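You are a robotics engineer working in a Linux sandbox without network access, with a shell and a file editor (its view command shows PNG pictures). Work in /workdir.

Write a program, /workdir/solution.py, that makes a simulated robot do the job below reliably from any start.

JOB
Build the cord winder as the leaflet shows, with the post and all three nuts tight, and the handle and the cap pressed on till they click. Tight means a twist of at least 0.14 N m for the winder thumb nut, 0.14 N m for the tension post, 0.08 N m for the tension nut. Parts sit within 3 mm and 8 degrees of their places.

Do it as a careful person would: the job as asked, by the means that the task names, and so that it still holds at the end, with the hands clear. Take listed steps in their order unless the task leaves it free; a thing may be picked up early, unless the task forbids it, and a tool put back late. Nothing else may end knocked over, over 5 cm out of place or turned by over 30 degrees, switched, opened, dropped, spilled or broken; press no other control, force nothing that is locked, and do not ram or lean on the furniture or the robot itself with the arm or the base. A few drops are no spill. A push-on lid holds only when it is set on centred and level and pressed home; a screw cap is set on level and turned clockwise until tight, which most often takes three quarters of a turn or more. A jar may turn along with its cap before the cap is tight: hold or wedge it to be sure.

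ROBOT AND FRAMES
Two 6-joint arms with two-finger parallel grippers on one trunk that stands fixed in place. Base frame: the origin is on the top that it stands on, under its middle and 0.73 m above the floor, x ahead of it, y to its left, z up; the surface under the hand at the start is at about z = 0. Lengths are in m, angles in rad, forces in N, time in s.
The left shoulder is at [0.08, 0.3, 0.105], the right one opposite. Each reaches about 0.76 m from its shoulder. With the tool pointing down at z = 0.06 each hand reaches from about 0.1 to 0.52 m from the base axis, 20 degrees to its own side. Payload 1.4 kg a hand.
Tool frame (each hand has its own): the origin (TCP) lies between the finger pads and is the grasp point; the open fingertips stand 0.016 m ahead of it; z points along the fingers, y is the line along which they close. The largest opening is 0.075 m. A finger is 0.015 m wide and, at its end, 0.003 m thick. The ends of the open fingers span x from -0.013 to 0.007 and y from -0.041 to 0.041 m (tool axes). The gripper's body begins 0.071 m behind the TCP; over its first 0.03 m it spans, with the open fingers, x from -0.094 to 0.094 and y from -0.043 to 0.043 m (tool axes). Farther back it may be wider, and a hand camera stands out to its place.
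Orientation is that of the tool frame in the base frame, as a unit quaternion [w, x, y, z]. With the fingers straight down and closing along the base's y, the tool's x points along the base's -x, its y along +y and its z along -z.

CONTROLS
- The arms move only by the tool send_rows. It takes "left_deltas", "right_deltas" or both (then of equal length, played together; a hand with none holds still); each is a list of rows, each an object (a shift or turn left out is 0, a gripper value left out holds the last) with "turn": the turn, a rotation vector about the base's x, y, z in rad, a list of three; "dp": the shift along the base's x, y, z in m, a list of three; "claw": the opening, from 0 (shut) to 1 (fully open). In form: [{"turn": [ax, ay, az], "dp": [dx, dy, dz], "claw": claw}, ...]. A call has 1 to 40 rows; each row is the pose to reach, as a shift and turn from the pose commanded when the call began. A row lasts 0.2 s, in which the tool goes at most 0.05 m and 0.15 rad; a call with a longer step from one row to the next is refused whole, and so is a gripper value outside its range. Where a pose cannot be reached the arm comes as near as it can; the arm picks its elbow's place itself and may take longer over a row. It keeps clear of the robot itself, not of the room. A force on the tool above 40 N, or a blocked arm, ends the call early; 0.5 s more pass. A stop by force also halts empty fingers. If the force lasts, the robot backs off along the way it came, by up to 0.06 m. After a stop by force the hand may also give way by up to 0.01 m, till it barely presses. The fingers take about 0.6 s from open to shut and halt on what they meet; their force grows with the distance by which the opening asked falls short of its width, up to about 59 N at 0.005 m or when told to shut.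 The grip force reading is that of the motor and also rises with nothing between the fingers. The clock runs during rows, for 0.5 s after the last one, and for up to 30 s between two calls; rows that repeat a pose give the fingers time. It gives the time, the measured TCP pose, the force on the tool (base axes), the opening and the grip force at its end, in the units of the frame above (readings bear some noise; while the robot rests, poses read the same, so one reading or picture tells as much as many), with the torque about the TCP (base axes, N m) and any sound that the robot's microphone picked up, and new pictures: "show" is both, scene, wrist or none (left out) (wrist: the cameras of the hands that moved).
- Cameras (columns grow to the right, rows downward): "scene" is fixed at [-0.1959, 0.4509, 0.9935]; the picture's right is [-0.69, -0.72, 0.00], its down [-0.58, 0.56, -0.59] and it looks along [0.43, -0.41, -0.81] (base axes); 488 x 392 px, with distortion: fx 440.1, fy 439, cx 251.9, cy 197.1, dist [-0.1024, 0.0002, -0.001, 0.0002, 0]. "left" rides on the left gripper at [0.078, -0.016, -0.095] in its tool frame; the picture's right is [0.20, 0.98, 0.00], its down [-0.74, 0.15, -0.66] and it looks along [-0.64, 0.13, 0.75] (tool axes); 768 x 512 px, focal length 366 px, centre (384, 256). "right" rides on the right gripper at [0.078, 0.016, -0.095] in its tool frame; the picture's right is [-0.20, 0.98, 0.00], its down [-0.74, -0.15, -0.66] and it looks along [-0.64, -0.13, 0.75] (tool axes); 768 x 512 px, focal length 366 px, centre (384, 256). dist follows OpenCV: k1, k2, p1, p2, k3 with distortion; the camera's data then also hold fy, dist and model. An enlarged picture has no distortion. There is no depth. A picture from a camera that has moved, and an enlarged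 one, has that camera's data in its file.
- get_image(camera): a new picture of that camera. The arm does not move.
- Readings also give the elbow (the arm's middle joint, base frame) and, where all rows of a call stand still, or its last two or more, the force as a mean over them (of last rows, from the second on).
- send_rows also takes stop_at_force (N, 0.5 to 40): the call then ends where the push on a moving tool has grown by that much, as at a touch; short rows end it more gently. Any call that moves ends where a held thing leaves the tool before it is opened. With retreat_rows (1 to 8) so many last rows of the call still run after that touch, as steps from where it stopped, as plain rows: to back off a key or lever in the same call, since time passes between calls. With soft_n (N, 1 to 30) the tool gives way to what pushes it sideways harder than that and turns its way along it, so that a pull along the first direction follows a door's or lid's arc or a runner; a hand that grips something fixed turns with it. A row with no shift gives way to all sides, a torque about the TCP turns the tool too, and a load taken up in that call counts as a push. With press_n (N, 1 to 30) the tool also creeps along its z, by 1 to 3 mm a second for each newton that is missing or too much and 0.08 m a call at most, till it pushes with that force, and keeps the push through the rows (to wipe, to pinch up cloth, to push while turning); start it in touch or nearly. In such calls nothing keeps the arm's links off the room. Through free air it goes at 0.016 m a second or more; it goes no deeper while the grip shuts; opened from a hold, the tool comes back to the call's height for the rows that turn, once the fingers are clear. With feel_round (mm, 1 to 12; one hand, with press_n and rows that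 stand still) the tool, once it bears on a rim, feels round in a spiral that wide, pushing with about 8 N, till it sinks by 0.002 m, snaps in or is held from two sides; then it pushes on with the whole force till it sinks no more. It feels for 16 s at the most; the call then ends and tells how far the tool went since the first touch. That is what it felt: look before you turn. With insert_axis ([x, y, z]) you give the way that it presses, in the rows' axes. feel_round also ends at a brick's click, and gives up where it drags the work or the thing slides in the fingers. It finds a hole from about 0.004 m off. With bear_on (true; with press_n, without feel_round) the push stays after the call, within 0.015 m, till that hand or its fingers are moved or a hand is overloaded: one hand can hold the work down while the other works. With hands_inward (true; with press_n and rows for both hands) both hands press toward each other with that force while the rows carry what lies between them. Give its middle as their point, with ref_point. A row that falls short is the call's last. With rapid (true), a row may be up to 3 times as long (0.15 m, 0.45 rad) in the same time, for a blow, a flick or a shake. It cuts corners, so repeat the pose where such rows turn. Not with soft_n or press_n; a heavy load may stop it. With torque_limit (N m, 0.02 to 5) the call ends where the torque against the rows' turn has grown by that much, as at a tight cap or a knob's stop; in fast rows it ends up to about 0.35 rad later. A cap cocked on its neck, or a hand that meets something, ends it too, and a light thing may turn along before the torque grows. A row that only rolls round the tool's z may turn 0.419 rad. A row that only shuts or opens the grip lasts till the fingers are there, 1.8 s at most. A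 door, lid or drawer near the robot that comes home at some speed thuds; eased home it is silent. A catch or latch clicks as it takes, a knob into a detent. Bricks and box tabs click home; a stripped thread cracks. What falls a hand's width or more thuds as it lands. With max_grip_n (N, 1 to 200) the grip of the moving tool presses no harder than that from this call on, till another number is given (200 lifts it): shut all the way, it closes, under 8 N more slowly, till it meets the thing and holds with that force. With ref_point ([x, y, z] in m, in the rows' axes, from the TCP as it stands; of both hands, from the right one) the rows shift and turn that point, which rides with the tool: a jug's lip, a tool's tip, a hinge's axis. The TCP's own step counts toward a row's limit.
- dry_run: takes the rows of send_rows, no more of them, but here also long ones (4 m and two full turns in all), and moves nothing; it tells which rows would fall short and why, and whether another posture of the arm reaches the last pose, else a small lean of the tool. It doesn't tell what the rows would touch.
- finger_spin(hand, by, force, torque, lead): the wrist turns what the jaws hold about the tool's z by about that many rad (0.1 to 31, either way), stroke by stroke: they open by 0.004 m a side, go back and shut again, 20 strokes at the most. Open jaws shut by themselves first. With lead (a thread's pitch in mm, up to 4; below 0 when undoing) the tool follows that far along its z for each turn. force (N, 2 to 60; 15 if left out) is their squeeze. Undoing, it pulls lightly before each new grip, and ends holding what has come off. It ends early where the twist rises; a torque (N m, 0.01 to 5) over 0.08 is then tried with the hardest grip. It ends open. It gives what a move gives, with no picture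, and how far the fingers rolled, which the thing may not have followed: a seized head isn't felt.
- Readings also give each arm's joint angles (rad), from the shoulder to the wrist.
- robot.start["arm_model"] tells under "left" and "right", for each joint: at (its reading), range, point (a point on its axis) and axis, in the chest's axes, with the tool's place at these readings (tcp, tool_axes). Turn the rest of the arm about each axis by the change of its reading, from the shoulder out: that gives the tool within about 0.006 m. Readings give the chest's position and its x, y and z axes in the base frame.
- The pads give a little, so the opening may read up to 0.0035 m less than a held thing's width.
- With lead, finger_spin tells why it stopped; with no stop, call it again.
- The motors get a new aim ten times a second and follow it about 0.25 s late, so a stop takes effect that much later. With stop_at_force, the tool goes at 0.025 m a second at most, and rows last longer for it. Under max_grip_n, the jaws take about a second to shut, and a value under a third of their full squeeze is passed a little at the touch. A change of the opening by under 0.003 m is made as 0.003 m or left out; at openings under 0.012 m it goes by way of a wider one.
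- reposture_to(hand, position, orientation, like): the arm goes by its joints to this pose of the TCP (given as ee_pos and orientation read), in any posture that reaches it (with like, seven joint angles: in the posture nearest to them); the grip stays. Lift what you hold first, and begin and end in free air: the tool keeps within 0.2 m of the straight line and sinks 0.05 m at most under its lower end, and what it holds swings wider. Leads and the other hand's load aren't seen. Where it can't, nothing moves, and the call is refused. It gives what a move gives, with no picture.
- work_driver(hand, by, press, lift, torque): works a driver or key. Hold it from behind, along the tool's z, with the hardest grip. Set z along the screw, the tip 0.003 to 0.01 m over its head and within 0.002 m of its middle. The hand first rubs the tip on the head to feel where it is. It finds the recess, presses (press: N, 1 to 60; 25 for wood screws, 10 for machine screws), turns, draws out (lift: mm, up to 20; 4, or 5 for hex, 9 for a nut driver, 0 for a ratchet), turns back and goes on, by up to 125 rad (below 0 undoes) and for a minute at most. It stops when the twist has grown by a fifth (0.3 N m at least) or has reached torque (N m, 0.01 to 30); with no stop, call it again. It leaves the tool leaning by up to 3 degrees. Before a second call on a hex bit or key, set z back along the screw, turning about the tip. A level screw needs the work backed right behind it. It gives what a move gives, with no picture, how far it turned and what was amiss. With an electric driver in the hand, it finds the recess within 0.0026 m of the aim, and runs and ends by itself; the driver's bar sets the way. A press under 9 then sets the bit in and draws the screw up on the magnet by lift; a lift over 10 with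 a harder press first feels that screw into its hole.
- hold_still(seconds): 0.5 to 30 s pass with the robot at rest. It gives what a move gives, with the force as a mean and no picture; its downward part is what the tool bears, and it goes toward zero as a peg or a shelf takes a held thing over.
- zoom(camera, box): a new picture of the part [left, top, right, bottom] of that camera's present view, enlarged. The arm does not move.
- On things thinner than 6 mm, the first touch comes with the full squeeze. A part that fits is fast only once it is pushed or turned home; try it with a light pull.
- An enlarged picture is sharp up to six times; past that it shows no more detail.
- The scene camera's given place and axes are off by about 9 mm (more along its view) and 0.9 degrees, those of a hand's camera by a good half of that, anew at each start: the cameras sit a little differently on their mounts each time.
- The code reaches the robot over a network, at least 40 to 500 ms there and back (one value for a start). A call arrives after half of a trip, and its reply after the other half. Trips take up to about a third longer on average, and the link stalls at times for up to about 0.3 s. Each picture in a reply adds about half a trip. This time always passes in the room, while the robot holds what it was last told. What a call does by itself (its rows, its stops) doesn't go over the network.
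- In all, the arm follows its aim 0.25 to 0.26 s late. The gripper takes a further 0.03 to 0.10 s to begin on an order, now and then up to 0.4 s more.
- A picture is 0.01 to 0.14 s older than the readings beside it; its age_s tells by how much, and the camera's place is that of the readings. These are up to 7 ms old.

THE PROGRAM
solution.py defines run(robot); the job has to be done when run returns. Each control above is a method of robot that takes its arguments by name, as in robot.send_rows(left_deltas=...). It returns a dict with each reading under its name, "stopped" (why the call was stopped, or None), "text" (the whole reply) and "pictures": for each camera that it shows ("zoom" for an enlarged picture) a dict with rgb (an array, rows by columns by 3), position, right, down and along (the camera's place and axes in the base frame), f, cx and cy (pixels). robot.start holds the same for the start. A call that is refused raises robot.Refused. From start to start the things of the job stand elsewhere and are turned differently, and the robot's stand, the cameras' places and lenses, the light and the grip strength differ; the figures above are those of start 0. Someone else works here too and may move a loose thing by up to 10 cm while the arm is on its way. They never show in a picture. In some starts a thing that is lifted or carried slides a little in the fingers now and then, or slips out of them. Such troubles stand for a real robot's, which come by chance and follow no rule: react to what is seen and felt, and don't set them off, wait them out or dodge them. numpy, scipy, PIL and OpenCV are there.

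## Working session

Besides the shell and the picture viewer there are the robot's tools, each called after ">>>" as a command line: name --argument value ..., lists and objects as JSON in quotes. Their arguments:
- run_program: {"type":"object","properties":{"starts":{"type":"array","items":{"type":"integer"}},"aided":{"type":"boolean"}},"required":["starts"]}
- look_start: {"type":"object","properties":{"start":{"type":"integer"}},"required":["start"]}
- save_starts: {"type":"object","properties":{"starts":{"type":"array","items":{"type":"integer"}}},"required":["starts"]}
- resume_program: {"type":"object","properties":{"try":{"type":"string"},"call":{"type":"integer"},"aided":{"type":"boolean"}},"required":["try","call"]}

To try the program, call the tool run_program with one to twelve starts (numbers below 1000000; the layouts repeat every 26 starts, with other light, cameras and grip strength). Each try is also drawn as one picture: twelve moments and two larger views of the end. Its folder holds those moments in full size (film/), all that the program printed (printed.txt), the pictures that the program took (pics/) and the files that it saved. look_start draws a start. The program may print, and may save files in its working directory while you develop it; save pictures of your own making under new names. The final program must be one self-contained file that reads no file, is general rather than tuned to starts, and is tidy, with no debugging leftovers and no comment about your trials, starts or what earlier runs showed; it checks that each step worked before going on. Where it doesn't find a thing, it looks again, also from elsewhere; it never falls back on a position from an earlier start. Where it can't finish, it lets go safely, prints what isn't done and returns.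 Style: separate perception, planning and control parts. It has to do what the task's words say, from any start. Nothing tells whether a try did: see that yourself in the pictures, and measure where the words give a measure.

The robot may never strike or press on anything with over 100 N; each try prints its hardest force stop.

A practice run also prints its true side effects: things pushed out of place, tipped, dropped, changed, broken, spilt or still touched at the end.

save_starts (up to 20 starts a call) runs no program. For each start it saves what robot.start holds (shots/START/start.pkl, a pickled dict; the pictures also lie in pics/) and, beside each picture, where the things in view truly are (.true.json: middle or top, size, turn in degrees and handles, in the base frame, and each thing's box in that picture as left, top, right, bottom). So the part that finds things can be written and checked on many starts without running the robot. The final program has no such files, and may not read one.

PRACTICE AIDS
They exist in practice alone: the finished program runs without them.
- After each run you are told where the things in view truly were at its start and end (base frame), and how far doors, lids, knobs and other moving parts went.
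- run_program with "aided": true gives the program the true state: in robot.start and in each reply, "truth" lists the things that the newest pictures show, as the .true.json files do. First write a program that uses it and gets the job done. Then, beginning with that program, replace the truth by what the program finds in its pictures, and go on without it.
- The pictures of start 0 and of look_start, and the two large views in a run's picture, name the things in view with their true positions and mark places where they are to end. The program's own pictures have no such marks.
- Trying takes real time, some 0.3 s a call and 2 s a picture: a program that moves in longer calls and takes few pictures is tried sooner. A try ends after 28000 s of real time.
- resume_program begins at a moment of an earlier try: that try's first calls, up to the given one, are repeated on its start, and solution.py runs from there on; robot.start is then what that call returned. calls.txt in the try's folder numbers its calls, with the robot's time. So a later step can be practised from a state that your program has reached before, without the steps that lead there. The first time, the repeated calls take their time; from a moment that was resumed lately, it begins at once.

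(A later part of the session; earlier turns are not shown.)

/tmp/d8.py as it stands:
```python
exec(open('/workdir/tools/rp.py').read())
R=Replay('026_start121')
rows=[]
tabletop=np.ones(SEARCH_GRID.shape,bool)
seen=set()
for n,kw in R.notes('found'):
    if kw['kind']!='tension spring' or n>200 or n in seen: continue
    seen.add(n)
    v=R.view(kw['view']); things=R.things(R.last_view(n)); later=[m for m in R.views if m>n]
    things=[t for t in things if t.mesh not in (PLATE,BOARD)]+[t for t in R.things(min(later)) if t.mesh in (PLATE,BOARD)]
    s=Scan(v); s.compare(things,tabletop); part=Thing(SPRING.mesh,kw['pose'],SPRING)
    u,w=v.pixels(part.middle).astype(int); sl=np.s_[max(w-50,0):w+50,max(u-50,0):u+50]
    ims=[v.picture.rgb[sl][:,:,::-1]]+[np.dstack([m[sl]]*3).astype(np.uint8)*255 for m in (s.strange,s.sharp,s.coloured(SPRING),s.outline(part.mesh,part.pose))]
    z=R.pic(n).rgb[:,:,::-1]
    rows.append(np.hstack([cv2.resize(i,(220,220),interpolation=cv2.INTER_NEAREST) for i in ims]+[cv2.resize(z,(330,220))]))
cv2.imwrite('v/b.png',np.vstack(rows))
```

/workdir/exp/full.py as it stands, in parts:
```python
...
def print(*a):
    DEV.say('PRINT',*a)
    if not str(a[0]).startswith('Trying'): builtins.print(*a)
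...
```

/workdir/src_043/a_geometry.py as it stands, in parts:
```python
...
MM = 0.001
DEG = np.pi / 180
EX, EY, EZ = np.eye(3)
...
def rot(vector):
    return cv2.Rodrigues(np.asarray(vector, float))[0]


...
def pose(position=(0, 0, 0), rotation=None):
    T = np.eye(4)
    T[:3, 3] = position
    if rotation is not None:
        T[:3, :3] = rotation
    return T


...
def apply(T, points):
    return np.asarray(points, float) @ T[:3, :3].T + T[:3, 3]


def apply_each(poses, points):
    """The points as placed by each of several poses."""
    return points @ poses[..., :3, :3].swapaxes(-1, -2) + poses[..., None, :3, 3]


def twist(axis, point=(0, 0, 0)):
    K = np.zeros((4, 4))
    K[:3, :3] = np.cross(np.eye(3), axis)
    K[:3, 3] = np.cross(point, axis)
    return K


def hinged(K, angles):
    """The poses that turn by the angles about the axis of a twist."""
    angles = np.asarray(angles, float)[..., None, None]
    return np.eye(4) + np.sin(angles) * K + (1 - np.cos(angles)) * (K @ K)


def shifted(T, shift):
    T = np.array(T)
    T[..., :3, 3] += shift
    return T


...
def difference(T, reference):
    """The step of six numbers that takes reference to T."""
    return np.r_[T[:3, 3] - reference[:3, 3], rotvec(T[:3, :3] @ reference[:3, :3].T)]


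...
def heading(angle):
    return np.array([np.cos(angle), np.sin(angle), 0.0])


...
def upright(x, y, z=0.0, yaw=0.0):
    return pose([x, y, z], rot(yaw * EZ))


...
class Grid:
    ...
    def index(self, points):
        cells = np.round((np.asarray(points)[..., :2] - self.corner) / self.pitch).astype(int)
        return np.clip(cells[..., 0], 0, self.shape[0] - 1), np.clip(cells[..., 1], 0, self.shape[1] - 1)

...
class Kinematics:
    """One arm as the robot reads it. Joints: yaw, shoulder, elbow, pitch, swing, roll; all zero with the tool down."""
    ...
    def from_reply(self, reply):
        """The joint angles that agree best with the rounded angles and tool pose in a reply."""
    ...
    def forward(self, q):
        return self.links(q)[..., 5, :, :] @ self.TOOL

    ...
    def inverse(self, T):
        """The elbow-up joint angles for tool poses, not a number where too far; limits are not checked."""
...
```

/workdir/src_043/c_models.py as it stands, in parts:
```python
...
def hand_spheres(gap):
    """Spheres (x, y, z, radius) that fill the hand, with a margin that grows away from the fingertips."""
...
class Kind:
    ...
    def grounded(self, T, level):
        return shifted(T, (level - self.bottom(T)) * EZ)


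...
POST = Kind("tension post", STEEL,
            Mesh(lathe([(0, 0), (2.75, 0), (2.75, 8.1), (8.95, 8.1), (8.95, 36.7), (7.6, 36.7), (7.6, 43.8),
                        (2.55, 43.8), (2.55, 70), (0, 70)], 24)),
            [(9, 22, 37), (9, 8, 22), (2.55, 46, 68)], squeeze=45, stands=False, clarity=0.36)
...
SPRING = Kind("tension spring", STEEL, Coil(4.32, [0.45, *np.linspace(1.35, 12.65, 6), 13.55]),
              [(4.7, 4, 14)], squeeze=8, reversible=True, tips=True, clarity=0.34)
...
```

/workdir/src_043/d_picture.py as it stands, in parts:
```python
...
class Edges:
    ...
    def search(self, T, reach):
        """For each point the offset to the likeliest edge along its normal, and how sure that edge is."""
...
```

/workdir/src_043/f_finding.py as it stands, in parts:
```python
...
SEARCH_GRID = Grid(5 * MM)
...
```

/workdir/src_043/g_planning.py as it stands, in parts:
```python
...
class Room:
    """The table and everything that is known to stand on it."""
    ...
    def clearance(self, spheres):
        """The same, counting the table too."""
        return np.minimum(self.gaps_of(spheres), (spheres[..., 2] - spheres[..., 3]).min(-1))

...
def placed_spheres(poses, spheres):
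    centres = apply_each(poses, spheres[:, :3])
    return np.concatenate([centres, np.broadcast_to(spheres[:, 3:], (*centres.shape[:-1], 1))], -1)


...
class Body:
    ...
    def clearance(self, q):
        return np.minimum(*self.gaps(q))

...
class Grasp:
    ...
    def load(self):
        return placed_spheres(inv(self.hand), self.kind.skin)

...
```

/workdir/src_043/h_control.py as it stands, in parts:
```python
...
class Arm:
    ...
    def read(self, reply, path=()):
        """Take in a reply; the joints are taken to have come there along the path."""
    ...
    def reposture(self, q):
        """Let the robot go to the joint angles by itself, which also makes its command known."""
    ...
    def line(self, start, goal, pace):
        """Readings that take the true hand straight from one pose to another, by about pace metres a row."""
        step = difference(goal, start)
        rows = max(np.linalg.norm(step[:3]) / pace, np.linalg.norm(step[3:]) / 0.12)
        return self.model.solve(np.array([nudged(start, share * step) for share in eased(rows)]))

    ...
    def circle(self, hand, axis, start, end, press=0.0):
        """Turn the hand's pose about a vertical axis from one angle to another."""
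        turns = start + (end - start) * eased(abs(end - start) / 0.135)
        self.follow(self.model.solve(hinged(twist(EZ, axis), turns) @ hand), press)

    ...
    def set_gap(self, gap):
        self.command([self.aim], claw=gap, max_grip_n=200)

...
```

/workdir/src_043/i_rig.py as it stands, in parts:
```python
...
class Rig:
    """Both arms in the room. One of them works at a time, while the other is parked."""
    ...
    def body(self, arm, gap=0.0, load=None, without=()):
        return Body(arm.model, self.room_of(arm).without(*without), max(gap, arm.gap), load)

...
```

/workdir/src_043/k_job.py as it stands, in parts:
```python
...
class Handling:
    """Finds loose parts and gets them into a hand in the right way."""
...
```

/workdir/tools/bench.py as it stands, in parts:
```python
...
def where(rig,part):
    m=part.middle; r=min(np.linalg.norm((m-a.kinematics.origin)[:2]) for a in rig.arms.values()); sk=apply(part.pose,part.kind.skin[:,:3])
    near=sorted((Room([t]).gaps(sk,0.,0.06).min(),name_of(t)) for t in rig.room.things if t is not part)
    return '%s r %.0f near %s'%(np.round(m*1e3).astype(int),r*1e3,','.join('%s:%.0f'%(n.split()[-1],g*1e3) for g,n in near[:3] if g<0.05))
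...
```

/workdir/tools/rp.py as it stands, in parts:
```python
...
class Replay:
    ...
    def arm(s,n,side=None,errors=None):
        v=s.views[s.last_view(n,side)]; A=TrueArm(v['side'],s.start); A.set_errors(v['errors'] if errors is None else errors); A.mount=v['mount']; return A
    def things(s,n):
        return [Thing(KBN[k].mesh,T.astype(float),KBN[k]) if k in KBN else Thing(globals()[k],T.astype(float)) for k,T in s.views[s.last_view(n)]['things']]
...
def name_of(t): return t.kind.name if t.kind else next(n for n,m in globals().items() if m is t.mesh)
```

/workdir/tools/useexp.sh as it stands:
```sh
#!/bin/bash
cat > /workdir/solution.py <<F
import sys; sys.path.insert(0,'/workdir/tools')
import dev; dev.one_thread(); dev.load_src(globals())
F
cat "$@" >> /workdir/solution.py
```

View /tmp/mz.png

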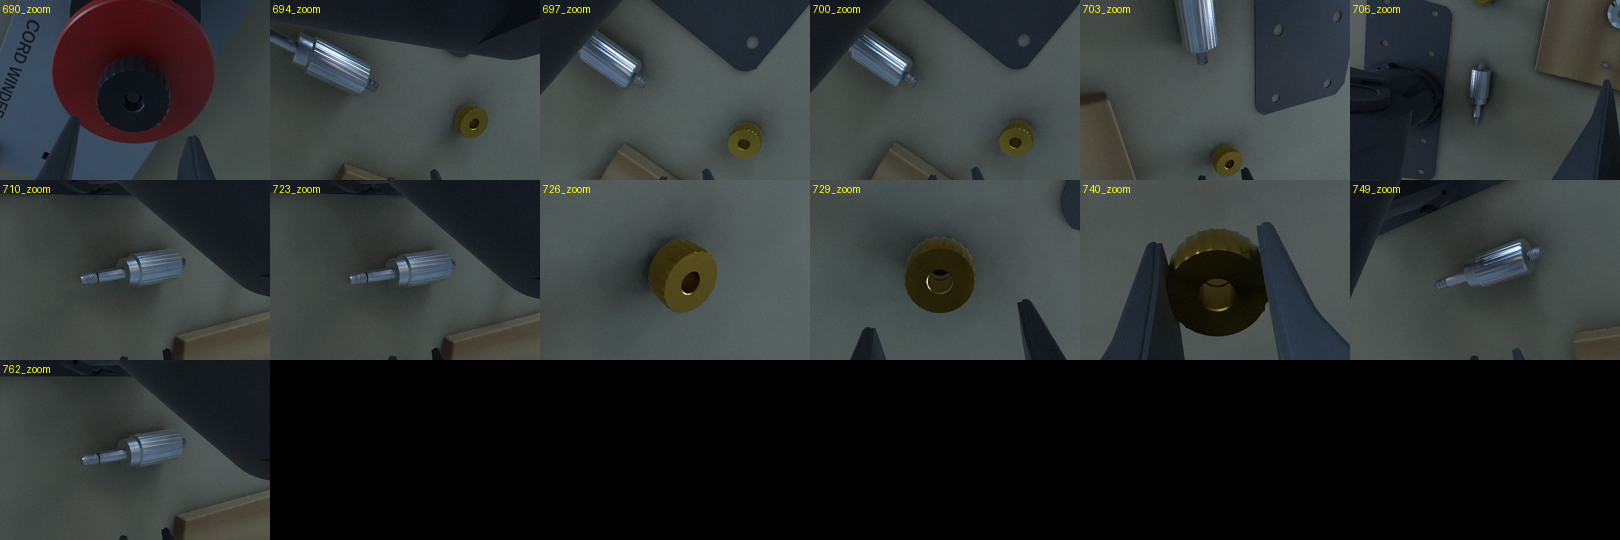

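```bash
cd /workdir && cat > /tmp/hb.py <<'E'
exec(open('/workdir/tools/rp.py').read())
np.set_printoptions(precision=3)
import re,types
class FakeArm:
    def __init__(s,m): s.model=m; s.side=m.side; s.kinematics=m.kinematics
def bench(run,stepname):
    R=Replay(run); n=int(re.search(r'(\d+) STEP '+stepname,open(R.run+'/log.txt').read())[1])
    rig=Rig.__new__(Rig); rig.arms={s:FakeArm(R.arm(n,s)) for s in('left','right')}
    rig.arms['left'].other,rig.arms['right'].other=rig.arms['right'],rig.arms['left']
    rig.room=Room(R.things(n))
    sv=types.SimpleNamespace(tabletop=np.zeros(SEARCH_GRID.shape,bool))
    P=np.argwhere(~sv.tabletop)*SEARCH_GRID.pitch+SEARCH_GRID.corner[:2]
    sv.tabletop[:]=((P[:,0]>-0.15)&(P[:,0]<0.85)&(np.abs(P[:,1])<0.8)).reshape(sv.tabletop.shape)
    H=Handling(rig,sv); return R,n,H
def lying(kind,x,y,az):
    T=pose(rotation=rot(az*DEG*EZ)@rot(90*DEG*EY)); T=kind.grounded(T,0.0); m=apply(T,kind.mesh.centre); return shifted(T,[x-m[0],y-m[1],0])
E
cat > /tmp/o2.py <<'E'
exec(open('/tmp/hb.py').read())
R,n,H=bench('043_start264','tension post')
Ks={s:a.kinematics for s,a in H.rig.arms.items()}; print({s:k.origin for s,k in Ks.items()})
for c,s in((651,'right'),(664,'left'),(677,'left')):
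    K=Ks[s]; q=K.from_reply(R.calls[c][2]); g=apply(K.forward(q),K.GUARD[:,:3])
    print(c,np.linalg.norm(np.maximum(g-Ks['right'].origin,[-9,-9,0]),axis=1)-K.GUARD[:,3], 'trunk',np.linalg.norm(g[:,:2],axis=1),g[:,2])
print([(name_of(t),t.pose[:3,3]) for t in H.room.things if not t.kind and name_of(t) in('TRUNK_FOOT','POLE','SHOULDER')])
print(POST.waists,POST.height,SPRING.waists,SPRING.height)
E
python /tmp/o2.py; grep -n -E "^(POST|SPRING|DISC) =" -A3 src/c_models.py | cut -c1-220
```

```text
{'left': array([0.06 , 0.3  , 0.105]), 'right': array([ 0.06 , -0.3  ,  0.105])}
651 [0.015 0.017 0.04  0.026] trunk [0.221 0.268 0.281 0.202] [0.05  0.152 0.15  0.065]
664 [0.01  0.152 0.143 0.017] trunk [0.209 0.129 0.107 0.2  ] [0.116 0.076 0.079 0.142]
677 [0.005 0.15  0.141 0.01 ] trunk [0.216 0.136 0.113 0.209] [0.112 0.082 0.084 0.139]
[('TRUNK_FOOT', array([0., 0., 0.])), ('POLE', array([0.018, 0.   , 0.   ])), ('SHOULDER', array([ 0.06, -0.3 ,  0.  ])), ('SHOULDER', array([0.06, 0.3 , 0.  ]))]
[[0.009 0.022 0.037]
 [0.009 0.008 0.022]
 [0.003 0.046 0.068]] 0.07 [[0.005 0.004 0.014]] 0.014
187:POST = Kind("tension post", STEEL,
188-            Mesh(lathe([(0, 0), (2.75, 0), (2.75, 8.1), (8.95, 8.1), (8.95, 36.7), (7.6, 36.7), (7.6, 43.8),
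189-                        (2.55, 43.8), (2.55, 70), (0, 70)], 24)),
190-            [(9, 22, 37), (9, 8, 22), (2.55, 46, 68)], squeeze=45, stands=False, clarity=0.36)
191:DISC = Kind("tension disc", STEEL,
192-            Mesh(lathe([(3.35, 3.7), (8.9, 3.7), (13.95, 0), (14, 0), (14, 0.9), (9, 4.7), (3.35, 4.7)]),
193-                 crease=25 * DEG),
194-            [(14, -4, 4.5)], squeeze=22, tips=True, clarity=0.45)
195:SPRING = Kind("tension spring", STEEL, Coil(4.32, [0.45, *np.linspace(1.35, 12.65, 6), 13.55]),
196-              [(4.7, 4, 14)], squeeze=8, reversible=True, tips=True, clarity=0.34)
197-TENSION_NUT = Kind("tension nut", BRASS, knurled_nut(9.65, 6, 13), [(9.8, 3, 13)])
198-GUIDE_BLADE = lofted([(stadium(12 + inset, 48.2, 9 - inset), z) for inset, z in [
```

```bash
cd /workdir && cat exp/dry3.py | cut -c1-220; ls -la /workdir/runs/*/dry* 2>/dev/null; ls /workdir/*.pkl /workdir/data 2>/dev/null | head
```

```text
import pickle,re,time
class _D:
    def __getattr__(s,k): return lambda *a,**kw:None
DEV=_D()
def run(robot):
    rig=Rig(robot); out=[]
    rng=np.random.default_rng(int(abs(robot.start['left_ee_pos'][0])*1e6+abs(robot.start['right_ee_pos'][2])*1e4))
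    for arm in rig.arms.values(): arm.reposture(Rig.PARKED)
    for gap in (0.0,0.032,0.07):
      for arm in rig.arms.values(): arm.set_gap(gap)
      t0=time.time()
      while time.time()-t0<190:
        arm=rig.arms[['left','right'][rng.integers(2)]]; K=arm.kinematics; B=rig.body(arm)
        q=rng.uniform([1.0,-0.6,-0.9,-1.5,-0.9,-2],[2.2,1.0,1.3,-0.06,0.9,2]); q=Rig.sided(arm,q); T=K.forward(q)
        if T[2,2]>-0.52: continue
        a=rng.uniform(0,np.pi)*np.sign(K.origin[1]); z=rng.uniform(0.016,0.05) if rng.random()<0.75 else rng.uniform(0.05,0.25)
        T[:3,3]=[0,0,z]; ds=np.arange(0.26,0.02,-0.0015)
        line=K.inverse(np.array([shifted(T,d*heading(a)) for d in ds])); ok=K.margin(line)>0.03
        if ok.sum()<40: continue
        g=np.where(ok,B.room.gaps_of(B.spheres_at(np.nan_to_num(line))),1); k=int(np.argmax(g<0))
        if k<20 or k+10>len(ds) or not ok[k-20:k+10].all(): continue
        route=B.route(arm.q,line[k-20],False)
        if not route: continue
        pts=[arm.q,*route]; way=np.vstack([np.linspace(a,b,int(np.abs(a-b).max()/0.45)+2)[1:] for a,b in zip(pts,pts[1:])])
        if len(way)>11: continue
        qs=np.vstack([way,line[k-19:k+10]]); steps=[difference(T,arm.sent) for T in K.forward(qs)]
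        try: r=robot.dry_run(**{arm.side+'_deltas':[{'dp':s[:3].tolist(),'turn':s[3:].tolist()} for s in steps]})['text']
        except robot.Refused as e: r='REFUSED '+str(e)
        out.append((arm.side,qs,r,gap,len(way)))
    pickle.dump(out,open('dry.pkl','wb')); print(len(out))
-rw-r--r-- 1 agent agent  746899 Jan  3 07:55 /workdir/runs/015_start0/dry.pkl
-rw-r--r-- 1 agent agent  974061 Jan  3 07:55 /workdir/runs/015_start1/dry.pkl
-rw-r--r-- 1 agent agent  589663 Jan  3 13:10 /workdir/runs/019_start0/dry.pkl
-rw-r--r-- 1 agent agent 3058613 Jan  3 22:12 /workdir/runs/023_start0/dry.pkl
-rw-r--r-- 1 agent agent 4221790 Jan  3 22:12 /workdir/runs/023_start8/dry.pkl
```

```bash
cd /workdir && cat > exp/dry4.py <<'E'
import pickle,re,time
class _D:
    def __getattr__(s,k): return lambda *a,**kw:None
DEV=_D()
def run(robot):
    rig=Rig(robot); out=[]
    rng=np.random.default_rng(int(abs(robot.start['left_ee_pos'][0])*1e6+abs(robot.start['right_ee_pos'][2])*1e4))
    for arm in rig.arms.values(): arm.reposture(Rig.PARKED)
    for gap in (0.03,0.075):
      for arm in rig.arms.values(): arm.set_gap(gap)
      t0=time.time()
      while time.time()-t0<60:
        arm=rig.arms[['left','right'][len(out)//2%2]]; K=arm.kinematics; B=rig.body(arm); own=len(out)%2
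        O=(arm if own else arm.other).kinematics.origin
        a=rng.uniform(-0.3 if not own else -1.8,1.8)*-np.sign(O[1]); z=rng.uniform(0.012,0.04) if rng.random()<0.75 else rng.uniform(0.04,0.1)
        T=upright(0,0,0,a+np.pi+rng.normal()*0.7)@hinged(twist(EY),np.array(-rng.uniform(0,52)*DEG))@hinged(twist(EZ),np.array(rng.uniform(-np.pi,np.pi)))@pose(rotation=Kinematics.TOOL[:3,:3])
        T[:3,3]=[*O[:2],z]; ds=np.arange(0.24,0.02,-0.002)
        sp=placed_spheres(T,B.spheres)
        if (sp[:,2]-sp[:,3]).min()<-0.004: continue
        Ts=np.array([shifted(T,d*heading(a)) for d in ds]); line=K.inverse(Ts)
        ok=np.nan_to_num(np.minimum(line-K.lower,K.upper-line).min(1),nan=-1)>0.03
        g=(np.linalg.norm(np.maximum(apply_each(Ts,K.GUARD[:,:3])-O,[-9,-9,0]),axis=-1)-K.GUARD[:,3]).min(1); k=int(np.argmax(g<0))
        if k<19 or k+10>len(ds) or not ok[k-19:k+10].all() or B.clearance(line[k-19:k-8]).min()<0.002: continue
        route=B.route(arm.q,line[k-19],False)
        if not route: continue
        pts=[arm.q,*route]; way=np.vstack([np.linspace(a,b,int(np.abs(a-b).max()/0.45)+2)[1:] for a,b in zip(pts,pts[1:])])
        if len(way)>12: continue
        qs=np.vstack([way,line[k-18:k+10]]); steps=[difference(T,arm.sent) for T in K.forward(qs)]
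        try: r=robot.dry_run(**{arm.side+'_deltas':[{'dp':s[:3].tolist(),'turn':s[3:].tolist()} for s in steps]})['text']
        except robot.Refused as e: r='REFUSED '+str(e)
        out.append((arm.side,own,O,K.forward(qs),qs,r,gap,len(way)))
    pickle.dump(out,open('dry.pkl','wb')); print(len(out))
E
tools/useexp.sh exp/dry4.py
```

```text
(no output)
```

>>> run_program --starts '[264,256]' --aided true

```text
start 264: the program ran to its end; ended at 116 s after 458 calls; force stops 0; side effects: none; picture: runs/046_start264/film.png
truly, at the start (base frame, m): crank wheel middle [0.252, 0.383, 0.031], turned 65.0 degrees; idler gear middle [0.439, 0.475, 0.01], turned 138.0 degrees; reel pinion middle [0.137, 0.162, 0.035], turned -167.0 degrees; drive flange middle [0.25, 0.145, 0.021], turned 152.0 degrees; reel core middle [0.128, 0.082, 0.022], turned 178.0 degrees; top flange middle [0.257, -0.285, 0.006], turned 102.0 degrees; tension disc middle [0.254, -0.095, 0.02], turned -90.0 degrees; tension disc middle [0.254, -0.16, 0.023], turned -90.0 degrees; tension spring middle [0.424, -0.102, 0.007], turned 77.0 degrees; cord guide middle [0.37, -0.222, 0.041], turned -90.0 degrees; winder thumb nut middle [0.409, -0.021, 0.007], turned -179.0 degrees; crank handle middle [0.346, 0.441, 0.009], turned -169.0 degrees; winder thumb nut middle [0.111, -0.004, 0.007], turned -37.0 degrees; tension post middle [0.124, -0.228, 0.009], turned -87.0 degrees; tension nut middle [0.121, -0.179, 0.007], turned 168.0 degrees; cord winder leaflet middle [0.545, 0.158, 0.133], turned -87.0 degrees
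truly, at the end (base frame, m): crank wheel middle [0.252, 0.383, 0.031], turned 65.0 degrees; idler gear middle [0.439, 0.475, 0.01], turned 138.0 degrees; top flange middle [0.257, -0.285, 0.006], turned 102.0 degrees; tension disc middle [0.254, -0.095, 0.02], turned -90.0 degrees; tension disc middle [0.254, -0.16, 0.023], turned -90.0 degrees; tension spring middle [0.424, -0.102, 0.007], turned 77.0 degrees; cord guide middle [0.37, -0.222, 0.041], turned -90.0 degrees; winder thumb nut middle [0.409, -0.021, 0.007], turned -179.0 degrees; idler cap middle [0.194, 0.22, 0.006], turned 131.0 degrees; crank handle middle [0.346, 0.441, 0.009], turned -169.0 degrees; winder thumb nut middle [0.111, -0.004, 0.007], turned -37.0 degrees; tension post middle [0.124, -0.228, 0.009], turned -87.0 degrees; tension nut middle [0.121, -0.179, 0.007], turned 168.0 degrees; winder parts board middle [0.295, -0.148, 0.013], turned -90.0 degrees; cord winder leaflet middle [0.545, 0.158, 0.133], turned -87.0 degrees; cord cone middle [0.59, -0.295, 0.083], turned -90.0 degrees
452

start 256: the program ran to its end; ended at 172 s after 328 calls; force stops 0; side effects: none; picture: runs/046_start256/film.png
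truly, at the start (base frame, m): crank wheel middle [0.093, 0.092, 0.031], turned -167.0 degrees; idler gear middle [0.242, 0.055, 0.01], turned -134.0 degrees; reel pinion middle [0.269, 0.17, 0.035], turned 38.0 degrees; drive flange middle [0.491, -0.197, 0.006], turned -41.0 degrees; reel core middle [0.243, -0.285, 0.022], turned -78.0 degrees; top flange middle [0.242, -0.403, 0.006], turned 146.0 degrees; tension disc middle [0.497, -0.32, 0.02], turned -46.0 degrees; tension disc middle [0.542, -0.367, 0.023], turned -46.0 degrees; tension spring middle [0.453, -0.438, 0.007], turned -28.0 degrees; cord guide middle [0.668, -0.33, 0.041], turned -46.0 degrees; winder thumb nut middle [0.538, -0.534, 0.007], turned 7.0 degrees; idler cap middle [-0.067, -0.033, 0.006], turned 41.0 degrees; crank handle middle [0.323, -0.045, 0.009], turned -10.0 degrees; winder thumb nut middle [0.443, -0.287, 0.012], turned -136.0 degrees; tension post middle [0.288, -0.138, 0.023], turned 22.0 degrees; tension nut middle [0.638, -0.489, 0.007], turned 7.0 degrees
truly, at the end (base frame, m): crank wheel middle [0.093, 0.092, 0.031], turned -167.0 degrees; idler gear middle [0.242, 0.055, 0.01], turned -134.0 degrees; reel pinion middle [0.269, 0.17, 0.035], turned 38.0 degrees; drive flange middle [0.491, -0.197, 0.006], turned -41.0 degrees; reel core middle [0.243, -0.285, 0.022], turned -78.0 degrees; top flange middle [0.242, -0.403, 0.006], turned 146.0 degrees; tension disc middle [0.497, -0.32, 0.02], turned -46.0 degrees; tension disc middle [0.542, -0.367, 0.023], turned -46.0 degrees; tension spring middle [0.453, -0.438, 0.007], turned -28.0 degrees; cord guide middle [0.668, -0.33, 0.041], turned -46.0 degrees; winder thumb nut middle [0.538, -0.534, 0.007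], turned 7.0 degrees; idler cap middle [-0.067, -0.033, 0.006], turned 41.0 degrees; crank handle middle [0.323, -0.045, 0.009], turned -10.0 degrees; winder thumb nut middle [0.443, -0.287, 0.012], turned -136.0 degrees; tension post middle [0.288, -0.138, 0.023], turned 22.0 degrees; tension nut middle [0.638, -0.489, 0.007], turned 7.0 degrees
322
```

```bash
cd /workdir && cat > /tmp/d4.py <<'E'
exec(open('/workdir/tools/rp.py').read())
import re,collections
np.set_printoptions(precision=0)
D=[x for r in('046_start264','046_start256') for x in pickle.load(open(f'/workdir/runs/{r}/dry.pkl','rb'))]
G=Kinematics.GUARD
rows=[];C=collections.Counter()
for side,own,O,Ts,qs,r,gap,nw in D:
    m=re.search(r'row (\d+)[^a-z]*([^;)]*)',r)
    if not m: C['none',own]+=1; k=None
    else:
        k=int(m[1])-1; C[m[2][:45],own,k>nw]+=1
    if k is not None and k>nw:
        g=np.linalg.norm(np.maximum(apply(Ts[k],G[:,:3])-O,[-9,-9,0]),axis=-1)-G[:,3]
        rows.append((own,gap,g.min(),g.argmin(),Ts[k],O,m[2],Ts[k-1],qs[k]))
if __name__=='__main__':
  print(D[0][5][:300]); print(C)
  for own in(0,1):
    for gap in(0.03,0.075):
        for j in range(4):
            v=[r[2]*1e3 for r in rows if r[:2]==(own,gap) and r[3]==j]
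            if v: print(own,gap,j,len(v),np.percentile(v,[0,10,25,50,75,90,100]))
E
python /tmp/d4.py
```

```text
left hand would fall short: row 19, 20, 21, 22, 23, 24, 25, 26, 27, 28, 29, 30, 31, 32, 33 (row 19: the arm would meet the robot's body; short by 0.003 m and 0.0 rad; no clear posture reaches the last pose from here)
Counter({('none', 1): 102, ('none', 0): 49, ("row 26: the arm would meet the robot's body", 1, True): 27, ("row 5: the arm would meet the robot's body", 0, False): 26, ("row 24: the arm would meet the robot's body", 1, True): 24, ("row 28: the arm would meet the robot's body", 1, True): 23, ("row 29: the arm would meet the robot's body", 1, True): 21, ("row 25: the arm would meet the robot's body", 1, True): 21, ('row 5: joint 4 at its end (1 is at the should', 0, False): 18, ("row 23: the arm would meet the robot's body", 1, True): 17, ("row 27: the arm would meet the robot's body", 1, True): 17, ("row 31: the arm would meet the robot's body", 1, True): 16, ("row 25: the arm would meet the robot's body", 0, True): 15, ("row 22: the arm would meet the robot's body", 0, True): 15, ('row 4: joint 4 at its end (1 is at the should', 0, False): 15, ("row 17: the arm would meet the robot's body", 0, True): 14, ('row 4: joint 6 at its end (1 is at the should', 0, False): 13, ("row 22: the arm would meet the robot's body", 1, True): 11, ("row 18: the arm would meet the robot's body", 0, True): 10, ("row 19: the arm would meet the robot's body", 0, True): 9, ("row 21: the arm would meet the robot's body", 1, True): 9, ("row 27: the arm would meet the robot's body", 0, True): 9, ("row 30: the arm would meet the robot's body", 0, True): 9, ("row 28: the arm would meet the robot's body", 0, True): 9, ("row 29: the arm would meet the robot's body", 0, True):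 9, ("row 11: the arm would meet the robot's body", 0, True): 8, ("row 16: the arm would meet the robot's body", 0, True): 8, ("row 20: the arm would meet the robot's body", 0, True): 8, ("row 30: the arm would meet the robot's body", 1, True): 8, ("row 14: the arm would meet the robot's body", 0, True): 7, ("row 14: the arm would meet the robot's body", 1, True): 7, ("row 20: the arm would meet the robot's body", 1, True): 7, ("row 23: the arm would meet the robot's body", 0, True): 7, ("row 17: the arm would meet the robot's body", 1, True): 7, ("row 12: the arm would meet the robot's body", 0, True): 7, ("row 24: the arm would meet the robot's body", 0, True): 7, ("row 21: the arm would meet the robot's body", 0, True): 7, ("row 26: the arm would meet the robot's body", 0, True): 7, ('row 28: the arm would meet the other arm', 0, True): 7, ("row 33: the arm would meet the robot's body", 1, True): 6, ("row 13: the arm would meet the robot's body", 0, True): 6, ('row 5: joint 6 at its end (1 is at the should', 1, False): 6, ("row 32: the arm would meet the robot's body", 1, True): 6, ("row 7: the arm would meet the robot's body", 0, True): 6, ("row 18: the arm would meet the robot's body", 1, True): 6, ("row 6: the arm would meet the robot's body", 1, False): 6, ("row 8: the arm would meet the robot's body", 0, True): 5, ("row 31: the arm would meet the robot's body", 0, True): 5, ("row 15: the arm would meet the robot's body", 0, True): 5, ('row 5: joint 6 at its end (1 is at the should', 0, False): 5, ('row 32: the arm would meet the other arm', 0, True): 5, ("row 6: the arm would meet the robot's body", 0, False): 5, ('row 26: the arm would meet the other arm', 0, True): 4, ("row 11: the arm would meet the robot's body", 1, True): 4, ('row 31: the arm would meet the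 other arm', 0, True): 4, ("row 9: the arm would meet the robot's body", 0, True): 4, ('row 33: the arm would meet the other arm', 0, True): 4, ("row 15: the arm would meet the robot's body", 1, True): 4, ("row 33: the arm would meet the robot's body", 0, True): 4, ("row 32: the arm would meet the robot's body", 0, True): 4, ('row 29: the arm would meet the other arm', 0, True): 3, ('row 4: joint 4, 6 at its end (1 is at the sho', 0, False): 3, ("row 13: the arm would meet the robot's body", 1, True): 3, ("row 16: the arm would meet the robot's body", 1, True): 3, ("row 5: the arm would meet the robot's body", 1, False): 3, ('row 24: the arm would meet the other arm', 0, True): 3, ('row 5: joint 4 at its end (1 is at the should', 1, False): 3, ('row 30: the arm would meet the other arm', 0, True): 3, ("row 19: the arm would meet the robot's body", 1, True): 3, ('row 4: joint 6 at its end (1 is at the should', 1, False): 2, ('row 5: joint 4, 6 at its end (1 is at the sho', 0, False): 2, ("row 10: the arm would meet the robot's body", 1, True): 2, ("row 4: the arm would meet the robot's body", 1, False): 2, ('row 25: the arm would meet the other arm', 0, True): 2, ('row 21: the arm would meet the other arm', 0, True): 2, ("row 12: the arm would meet the robot's body", 1, True): 2, ('row 27: the arm would meet the other arm', 0, True): 2, ('row 4: joint 4 at its end (1 is at the should', 1, False): 2, ('row 5: joint 4, 6 at its end (1 is at the sho', 1, False): 1, ("row 34: the arm would meet the robot's body", 1, True): 1, ("row 7: the arm would meet the robot's body", 0, False): 1, ('row 34: the arm would meet the other arm', 0, True): 1, ('row 4: joint 4, 6 at its end (1 is at the sho', 1, False): 1, ('row 22: the arm would meet the other arm', 0, True): 1, ("row 10: the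 arm would meet the robot's body", 0, True): 1, ("row 4: the arm would meet the robot's body", 0, False): 1, ("row 9: the arm would meet the robot's body", 1, True): 1, ("row 7: the arm would meet the robot's body", 1, False): 1, ('row 23: the arm would meet the other arm', 0, True): 1, ("row 34: the arm would meet the robot's body", 0, True): 1, ('row 20: the arm would meet the other arm', 0, True): 1, ("row 7: the arm would meet the robot's body", 1, True): 1, ("row 8: the arm would meet the robot's body", 1, True): 1})
0 0.03 0 92 [-18. -12.  -2.   9.  20.  25.  33.]
0 0.03 2 1 [5. 5. 5. 5. 5. 5. 5.]
0 0.03 3 40 [-17. -14. -10.  -4.   7.  11.  13.]
0 0.075 0 88 [-19. -16. -11.  -5.   7.  23.  34.]
0 0.075 3 28 [-19. -14.  -4.   3.  11.  14.  19.]
1 0.03 0 38 [-19. -19. -18.  -9.  13.  20.  26.]
1 0.03 1 25 [-15. -11.  -7.  -4.  -2.   3.  10.]
1 0.03 2 31 [-18. -13. -10.  -5.  -2.   7.  19.]
1 0.03 3 24 [-18. -14.  -8.   1.   7.  11.  19.]
1 0.075 0 49 [-15. -12.  -9.  -6.  -1.  10.  30.]
1 0.075 1 21 [-14. -12.  -8.  -4.  -2.   5.  26.]
1 0.075 2 24 [-16. -11.  -9.  -5.   1.  11.  24.]
1 0.075 3 46 [-16.  -9.  -7.  -4.   5.  16.  24.]
```

```bash
cd /workdir && cat > /tmp/d5.py <<'E'
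__name__='x'; exec(open('/tmp/d4.py').read())
from scipy.optimize import least_squares
hit=[r for r in rows if 'body' in r[6]]
def rel(T,O): return shifted(T,-O*[1,1,0])
TH=np.array([rel((r[4]+r[7])/2,r[5]) for r in hit]); GH=np.array([r[1] for r in hit])
far=np.array([np.linalg.norm(apply(r[4],np.array([[0,0,-.06],[.078,0,-.095]]))[:,:2],axis=1).min()>0.13 for r in hit]); TH,GH=TH[far],GH[far]
free=[(rel(Ts[-1],O),gap) for side,own,O,Ts,qs,r,gap,nw in D if 'row ' not in r]
TF=np.array([f[0] for f in free]); GF=np.array([f[1] for f in free])
print(len(TH),len(TF))
def model(p,T,each=False):
    a=p[:4]; S=p[4:].reshape(-1,5)
    P=np.vstack([S[:,:3],S[:,:3]*[1,-1,1]])*MM; W=apply_each(T,P)/MM
    d1=np.sqrt((W[...,0]-a[0])**2+np.maximum(np.abs(W[...,1])-a[1],0)**2+(W[...,2]-a[2])**2)-np.tile(S[:,3],2)
    d2=np.sqrt(W[...,0]**2+W[...,1]**2+np.maximum(W[...,2]-a[3],0)**2)-np.tile(S[:,4],2)
    d=np.concatenate([d1,d2],1)
    return d if each else d.min(1)
def res(p): return np.r_[model(p,TH),np.minimum(model(p,TF),0)]
rng=np.random.default_rng(0); out=[]
for k in range(24):
    n=2+k%3
    S=np.array([(-27,1,-40,90,110),(76,15,-94,70,85),(-38,1,-66,95,118),(0,1,0,70,80)],float)[:n]+rng.normal(size=(n,5))*8
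    r=least_squares(res,np.r_[0,60,10,105,S.ravel()],loss='soft_l1',f_scale=1.5,max_nfev=60); out.append((n,r.cost,r.x))
for n in(2,3,4):
    _,c,p=min((o for o in out if o[0]==n),key=lambda o:o[1]); e=model(p,TH)
    print(n,round(c),p[:4],p[4:].reshape(-1,5).round().tolist(),np.percentile(e,[0,2,10,50,90,98,100]).round(1).tolist(),np.percentile(model(p,TF),[0,5]),np.bincount(model(p,TH,True).argmin(1),minlength=4*n).reshape(2,2,n).sum(1).tolist(),[e[GH==g].mean().round(1) for g in(0.03,0.075)])
pickle.dump(out,open('/tmp/d5.pkl','wb'))
E
python /tmp/d5.py
```

```text
401 0Traceback (most recent call last):
  File "/tmp/d5.py", line 22, in <module>
    r=least_squares(res,np.r_[0,60,10,105,S.ravel()],loss='soft_l1',f_scale=1.5,max_nfev=60); out.append((n,r.cost,r.x))
    return func(*args, **kwargs)
    vector_fun = VectorFunction(
        fun_wrapped,
    ...<6 lines>...
        workers=workers
    )
    self._update_fun()
    ~~~~~~~~~~~~~~~~^^
    self.f = self.fun_wrapped(xp_copy(self.x))
             ~~~~~~~~~~~~~~~~^^^^^^^^^^^^^^^^^
    return np.atleast_1d(self.fun(x))
                         ~~~~~~~~^^^
    return self.f(x, *self.args, **self.kwargs)
           ~~~~~~^^^^^^^^^^^^^^^^^^^^^^^^^^^^^^
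  File "/tmp/d5.py", line 17, in res
    def res(p): return np.r_[model(p,TH),np.minimum(model(p,TF),0)]
                                                    ~~~~~^^^^^^
  File "/tmp/d5.py", line 12, in model
    P=np.vstack([S[:,:3],S[:,:3]*[1,-1,1]])*MM; W=apply_each(T,P)/MM
                                                  ~~~~~~~~~~^^^^^
  File "/workdir/src/a_geometry.py", line 66, in apply_each
    return points @ poses[..., :3, :3].swapaxes(-1, -2) + poses[..., None, :3, 3]
                    ~~~~~^^^^^^^^^^^^^
IndexError: too many indices for array: array is 1-dimensional, but 2 were indexed
```

```bash
cd /workdir && sed -i "s/if 'row ' not in r\]/if not re.search(r'row \\\\d',r)]/" /tmp/d5.py && python /tmp/d5.py 2>&1 | tail -5
```

```text
401 151
2 3631 [17. 82. 58. 99.] [[-12.0, -25.0, -19.0, 44.0, 86.0], [86.0, 15.0, -70.0, 39.0, 68.0]] [-18.3, -12.1, -8.1, 1.8, 11.1, 18.3, 32.7] [-14. -12.] [[230, 2], [85, 84]] [np.float64(-0.7), np.float64(4.8)]
3 2862 [ 14.  79.  38. 110.] [[-29.0, -19.0, -65.0, 80.0, 105.0], [84.0, -12.0, -86.0, 52.0, 74.0], [-2.0, -22.0, 10.0, 36.0, 70.0]] [-16.8, -10.6, -5.2, 1.6, 9.6, 14.3, 18.5] [-13. -12.] [[66, 0, 170], [57, 80, 28]] [np.float64(-0.2), np.float64(3.9)]
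4 2745 [ 14.  80.  35. 114.] [[-20.0, 23.0, -38.0, 60.0, 89.0], [84.0, 12.0, -89.0, 63.0, 74.0], [-37.0, -18.0, -84.0, 87.0, 111.0], [0.0, -22.0, 17.0, 32.0, 66.0]] [-14.5, -10.7, -5.4, 1.3, 9.4, 14.5, 18.7] [-13. -12.] [[90, 0, 3, 148], [30, 78, 35, 17]] [np.float64(-0.3), np.float64(3.7)]
```

```bash
cd /workdir && cat > /tmp/d6.py <<'E'
__name__='x'; exec(open('/tmp/d4.py').read())
from scipy.optimize import least_squares
def rel(T,O): return shifted(T,-O*[1,1,0])
hit=[r for r in rows if 'body' in r[6] and np.linalg.norm(apply(r[4],np.array([[0,0,-.06],[.078,0,-.095]]))[:,:2],axis=1).min()>0.13]
img=np.full((500,1500,3),255,np.uint8)
def draw(T,O,gap,col,own):
    s=placed_spheres(rel(T,O),hand_spheres(gap))/MM
    d=np.sqrt(s[:,0]**2+s[:,1]**2+np.maximum(s[:,2]-105,0)**2)-s[:,3]; i=d.argmin()
    az=np.arctan2(s[i,1],s[i,0])/DEG
    cv2.circle(img,(int(250+az*1.8),int(500-d[i]*4)),2,col,-1)
    cv2.circle(img,(int(520+s[i,2]*2.5),int(500-d[i]*4)),2,col,-1)
    cv2.circle(img,(int(1400+hand_spheres(gap)[i,2]/MM*2.2+np.random.uniform(-4,4)),int(500-d[i]*4)),2,col,-1)
for y in range(0,500,40): cv2.line(img,(0,500-y),(1500,500-y),(220,220,220)); cv2.putText(img,str(y//4),(0,500-y),0,0.4,(0,0,0))
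for r in hit: draw(r[4],r[5],r[1],(0,0,255) if r[1]>0.05 else (255,0,0),r[0])
for side,own,O,Ts,qs,r,gap,nw in D:
    if not re.search(r'row \d',r): draw(Ts[-1],O,gap,(0,200,0),own)
cv2.imwrite('/tmp/d6.png',img)
E
python /tmp/d6.py
```

```text
(no output)
```

View /tmp/d6.png

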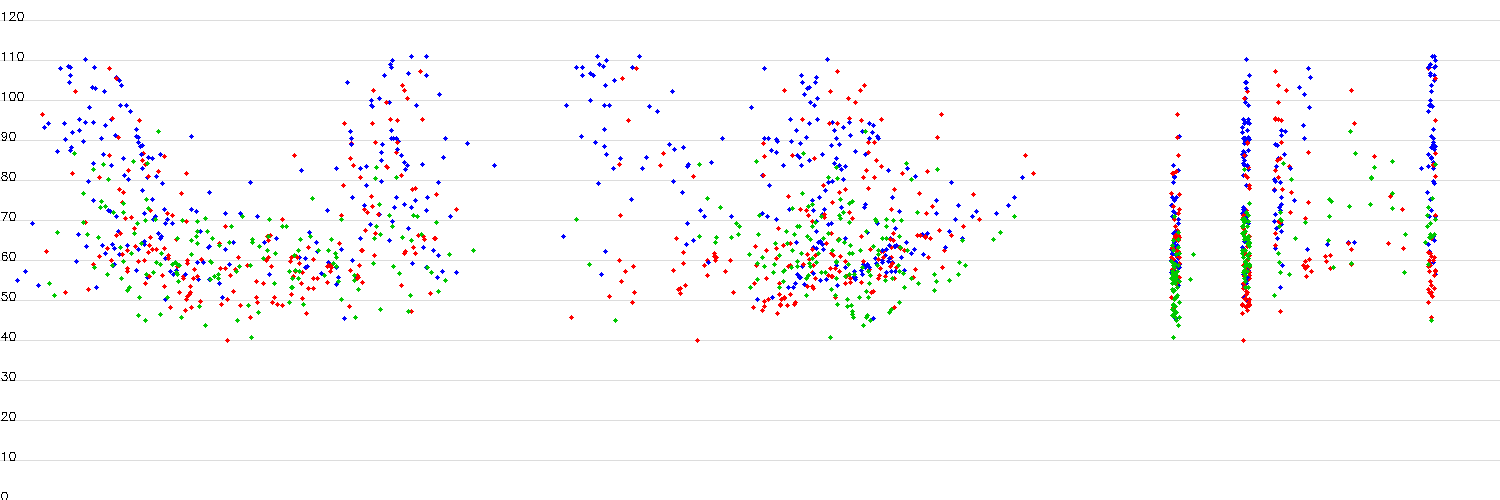

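```bash
cd /workdir && grep -n -A7 -E "^def (lofted|box|rounded_box)|def distance" src/b_mesh.py | grep -v '^--' | cut -c1-170 | grep -v -E '^[0-9]+-$'; cat > /tmp/d7.py <<'E'
__name__='x'; exec(open('/tmp/d4.py').read())
from scipy.optimize import least_squares
def rel(T,O): return shifted(T,-O*[1,1,0])
hit=[r for r in rows if 'body' in r[6] and np.linalg.norm(apply(r[4],np.array([[0,0,-.06],[.078,0,-.095]]))[:,:2],axis=1).min()>0.13]
SH=np.array([placed_spheres(rel((r[4]+r[7])/2,r[5]),hand_spheres(r[1])) for r in hit])/MM; GH=np.array([r[1] for r in hit]); OW=np.array([r[0] for r in hit])
SF=np.array([placed_spheres(rel(Ts[-1],O),hand_spheres(gap)) for side,own,O,Ts,qs,r,gap,nw in D if not re.search(r'row \d',r)])/MM
hs=hand_spheres(0.03)/MM; grp=np.where(hs[:,2]<-100,3,np.where(hs[:,2]<-90,2,np.where(hs[:,2]<-65,1,0)))
def model(p,S,each=False):
    x,y,z,r=np.abs(S[...,0]),np.abs(S[...,1]),S[...,2],S[...,3]+np.r_[0,p[9:12]][grp]
    dx=(x-p[0]+p[1]*z/100)/np.hypot(1,p[1]/100); dy=(y-p[2]+p[3]*z/100)/np.hypot(1,p[3]/100)
    tent=np.maximum(np.maximum(dx,dy),z-p[4]); tent=np.maximum(tent,(dx+dy)*0.707+p[7])
    cyl=np.maximum(np.hypot(x,y)-p[5],z-p[6])
    d=np.stack([tent-r,cyl-r],-1)
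    return d if each else d.min((1,2))
def res(p): return np.r_[model(p,SH),np.minimum(model(p,SF),0)]
for fix in (0,1):
  r=least_squares(lambda p:np.r_[res(p),fix*30*p[9:12]],[50,5,112,90,80,55,140,3,0,0,0,0],loss='soft_l1',f_scale=1.5,max_nfev=40); p=r.x
  e=model(p,SH); k=model(p,SH,True).reshape(len(SH),-1).argmin(1)
  print(round(r.cost),p,np.percentile(e,[0,2,10,50,90,98,100]),np.percentile(model(p,SF),[0,5]))
  for g in range(4):
    for s in(0,1):
        m=(grp[k//2]==g)&(k%2==s)
        if m.any(): print('  ',g,s,m.sum(),np.percentile(e[m],[0,10,50,90,100]))
E
python /tmp/d7.py
```

```text
23:def lofted(sections):
24-    """A solid through star-shaped, anticlockwise outlines, each with its height."""
25-    loops = np.array([np.c_[outline, np.full(len(outline), z)] for outline, z in sections], float)
26-    caps = np.repeat(loops[[0, -1]].mean(1, keepdims=True), loops.shape[1], 1)
27-    return np.concatenate([caps[:1], loops, caps[1:]])
30-def prism(outline, bottom, top):
34:def rounded_box(x0, x1, y0, y1, radius=0.0):
35-    steps = np.linspace(0, np.pi / 2, 5 if radius else 1)
36-    corners = [(x1 - radius, y1 - radius), (x0 + radius, y1 - radius),
37-               (x0 + radius, y0 + radius), (x1 - radius, y0 + radius)]
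38-    return np.array([(x + radius * np.cos(a + k * np.pi / 2), y + radius * np.sin(a + k * np.pi / 2))
39-                     for k, (x, y) in enumerate(corners) for a in steps])
42:def box(x0, x1, y0, y1, bottom, top):
43-    return prism(rounded_box(x0, x1, y0, y1), bottom, top)
46-def tube(inner, outer, bottom, top, count=32):
47-    return lathe([(inner, bottom), (outer, bottom), (outer, top), (inner, top)], count)
116:    def distance(self, points):
117-        """Roughly how far points are from the mesh, below zero inside; bores count as filled."""
118-        nearest = np.inf
119-        for block in self.blocks:
120-            x, y, z = (np.abs(points - block[:3]) - block[3:6] + [block[6], block[6], 0]).T
121-            side = np.hypot(np.maximum(x, 0), np.maximum(y, 0)) + np.minimum(np.maximum(x, y), 0) - block[6]
122-            outside = np.hypot(np.maximum(side, 0), np.maximum(z, 0))
123-            nearest = np.minimum(nearest, outside + np.minimum(np.maximum(side, z), 0))
2198 [ 24. -15. 131.  77. 297.  56. 133. -13. 466.  -6.  -4.  -6.] [-24. -11.  -5.   1.   7.  14.  22.] [-14. -10.]
   0 0 270 [-24.  -6.   1.   7.  21.]
   0 1 31 [-11.  -5.  -0.   5.  10.]
   1 0 11 [-10.  -6.  -2.   1.   1.]
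   1 1 21 [-9. -2.  1.  5.  5.]
   3 0 28 [-6. -1.  1. 12. 22.]
   3 1 40 [-7. -1.  1.  5. 12.]
1377 [   -166.    -459.       8.    -227.      44.      51.     126.       9. -144086.      -0.      -0.      -0.] [-11.  -5.  -2.   0.   7.  16.  26.] [-13.  -9.]
   0 0 307 [-6. -2.  0.  5. 26.]
   0 1 26 [-5.  1.  8. 11. 21.]
   1 0 3 [-4. -3. -1. -1. -1.]
   1 1 26 [-10.  -2.  -0.   8.  13.]
   2 0 2 [-11. -10.  -7.  -3.  -2.]
   3 0 10 [-4. -3. -1.  1.  4.]
   3 1 27 [-7. -2. -0.  1.  5.]
```

```bash
cd /workdir && python - <<'E'
s=open('/tmp/d7.py').read()
s=s[:s.index('def model')]+'''
def blk(x,y,z,a,b,h,c):
    x,y,z=x-a+c,y-b+c,z-h
    side=np.hypot(np.maximum(x,0),np.maximum(y,0))+np.minimum(np.maximum(x,y),0)-c
    return np.hypot(np.maximum(side,0),np.maximum(z,0))+np.minimum(np.maximum(side,z),0)
def model(p,S,each=False):
    x,y,z,r=np.abs(S[...,0]),np.abs(S[...,1]),S[...,2],S[...,3]
    d=np.stack([blk(x,y,z,*p[:3],p[5])-r,blk(x,y,z,p[3],p[3],p[4],p[3]-p[6])-r],-1)
    return d if each else d.min((1,2))
def res(p): return np.r_[model(p,SH),np.minimum(model(p,SF),0)]
for p0 in ([45,104,44,52,130,5,3],[40,110,70,52,130,15,20]):
  r=least_squares(res,p0,loss='soft_l1',f_scale=1.5,max_nfev=40); p=r.x
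  e=model(p,SH); k=model(p,SH,True).reshape(len(SH),-1).argmin(1)
  print(round(r.cost),p,np.percentile(e,[0,2,10,50,90,98,100]),np.percentile(model(p,SF),[0,5]))
  for g in range(4):
    for s in(0,1):
        m=(grp[k//2]==g)&(k%2==s)
        if m.sum()>4: print('  ',g,s,m.sum(),np.percentile(e[m],[0,10,50,90,100]))
for i in np.argsort(-e)[:8]: print(round(e[i]),OW[i],GH[i],(hit[i][8]).round(1).tolist(),SH[i,k[i]//2],hs[k[i]//2])
'''
open('/tmp/d8.py','w').write(s)
E
python /tmp/d8.py
```

```text
1581 [ 43. 111.  57.  52. 137.  45.  -2.] [-15.  -6.  -3.   0.   6.  16.  39.] [-17. -11.]
   0 0 261 [-8. -3.  0.  3. 29.]
   0 1 34 [-11.  -0.   7.  10.  26.]
   1 1 40 [-11.  -4.  -1.   3.   7.]
   3 1 66 [-15.  -3.   1.  11.  39.]
1581 [ 43. 111.  57.  52. 137.  45.  -2.] [-15.  -6.  -3.   0.   6.  16.  39.] [-17. -11.]
   0 0 261 [-8. -3.  0.  3. 29.]
   0 1 34 [-11.  -0.   7.  10.  26.]
   1 1 40 [-11.  -4.  -1.   3.   7.]
   3 1 66 [-15.  -3.   1.  11.  39.]
39 1 0.075 [-0.0, -0.2, 0.7, -0.2, -0.1, -0.1] [ 71.  16. 195.  22.] [  60.   14. -102.   22.]
29 1 0.03 [-0.5, -0.3, 0.7, -0.3, -0.0, 0.0] [ 63. -21. 186.  22.] [  60.   14. -102.   22.]
29 1 0.03 [-0.8, -0.3, 0.7, -0.2, 0.1, 0.0] [ 70. -64.  71.   2.] [  5. -17.  14.   2.]
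27 1 0.03 [0.6, -0.4, 0.7, -0.3, 0.1, -0.2] [63. 89. 73.  2.] [ 5. 17. 14.  2.]
26 1 0.03 [-0.4, -0.2, 0.7, -0.2, 0.1, 0.0] [ 73. -30.  65.   2.] [  5. -17.  14.   2.]
25 1 0.075 [-1.2, -0.4, 0.7, -0.2, -0.1, -0.3] [  -9. -100.   84.    2.] [ -5. -17.  14.   2.]
20 1 0.03 [0.0, -0.3, 0.7, -0.1, 0.0, -0.2] [73.  5. 85.  2.] [  5. -17.  14.   2.]
18 1 0.075 [-0.0, -0.1, 0.8, -0.3, -0.2, 0.1] [ 53. -13. 177.  22.] [  88.   14. -102.   22.]
```

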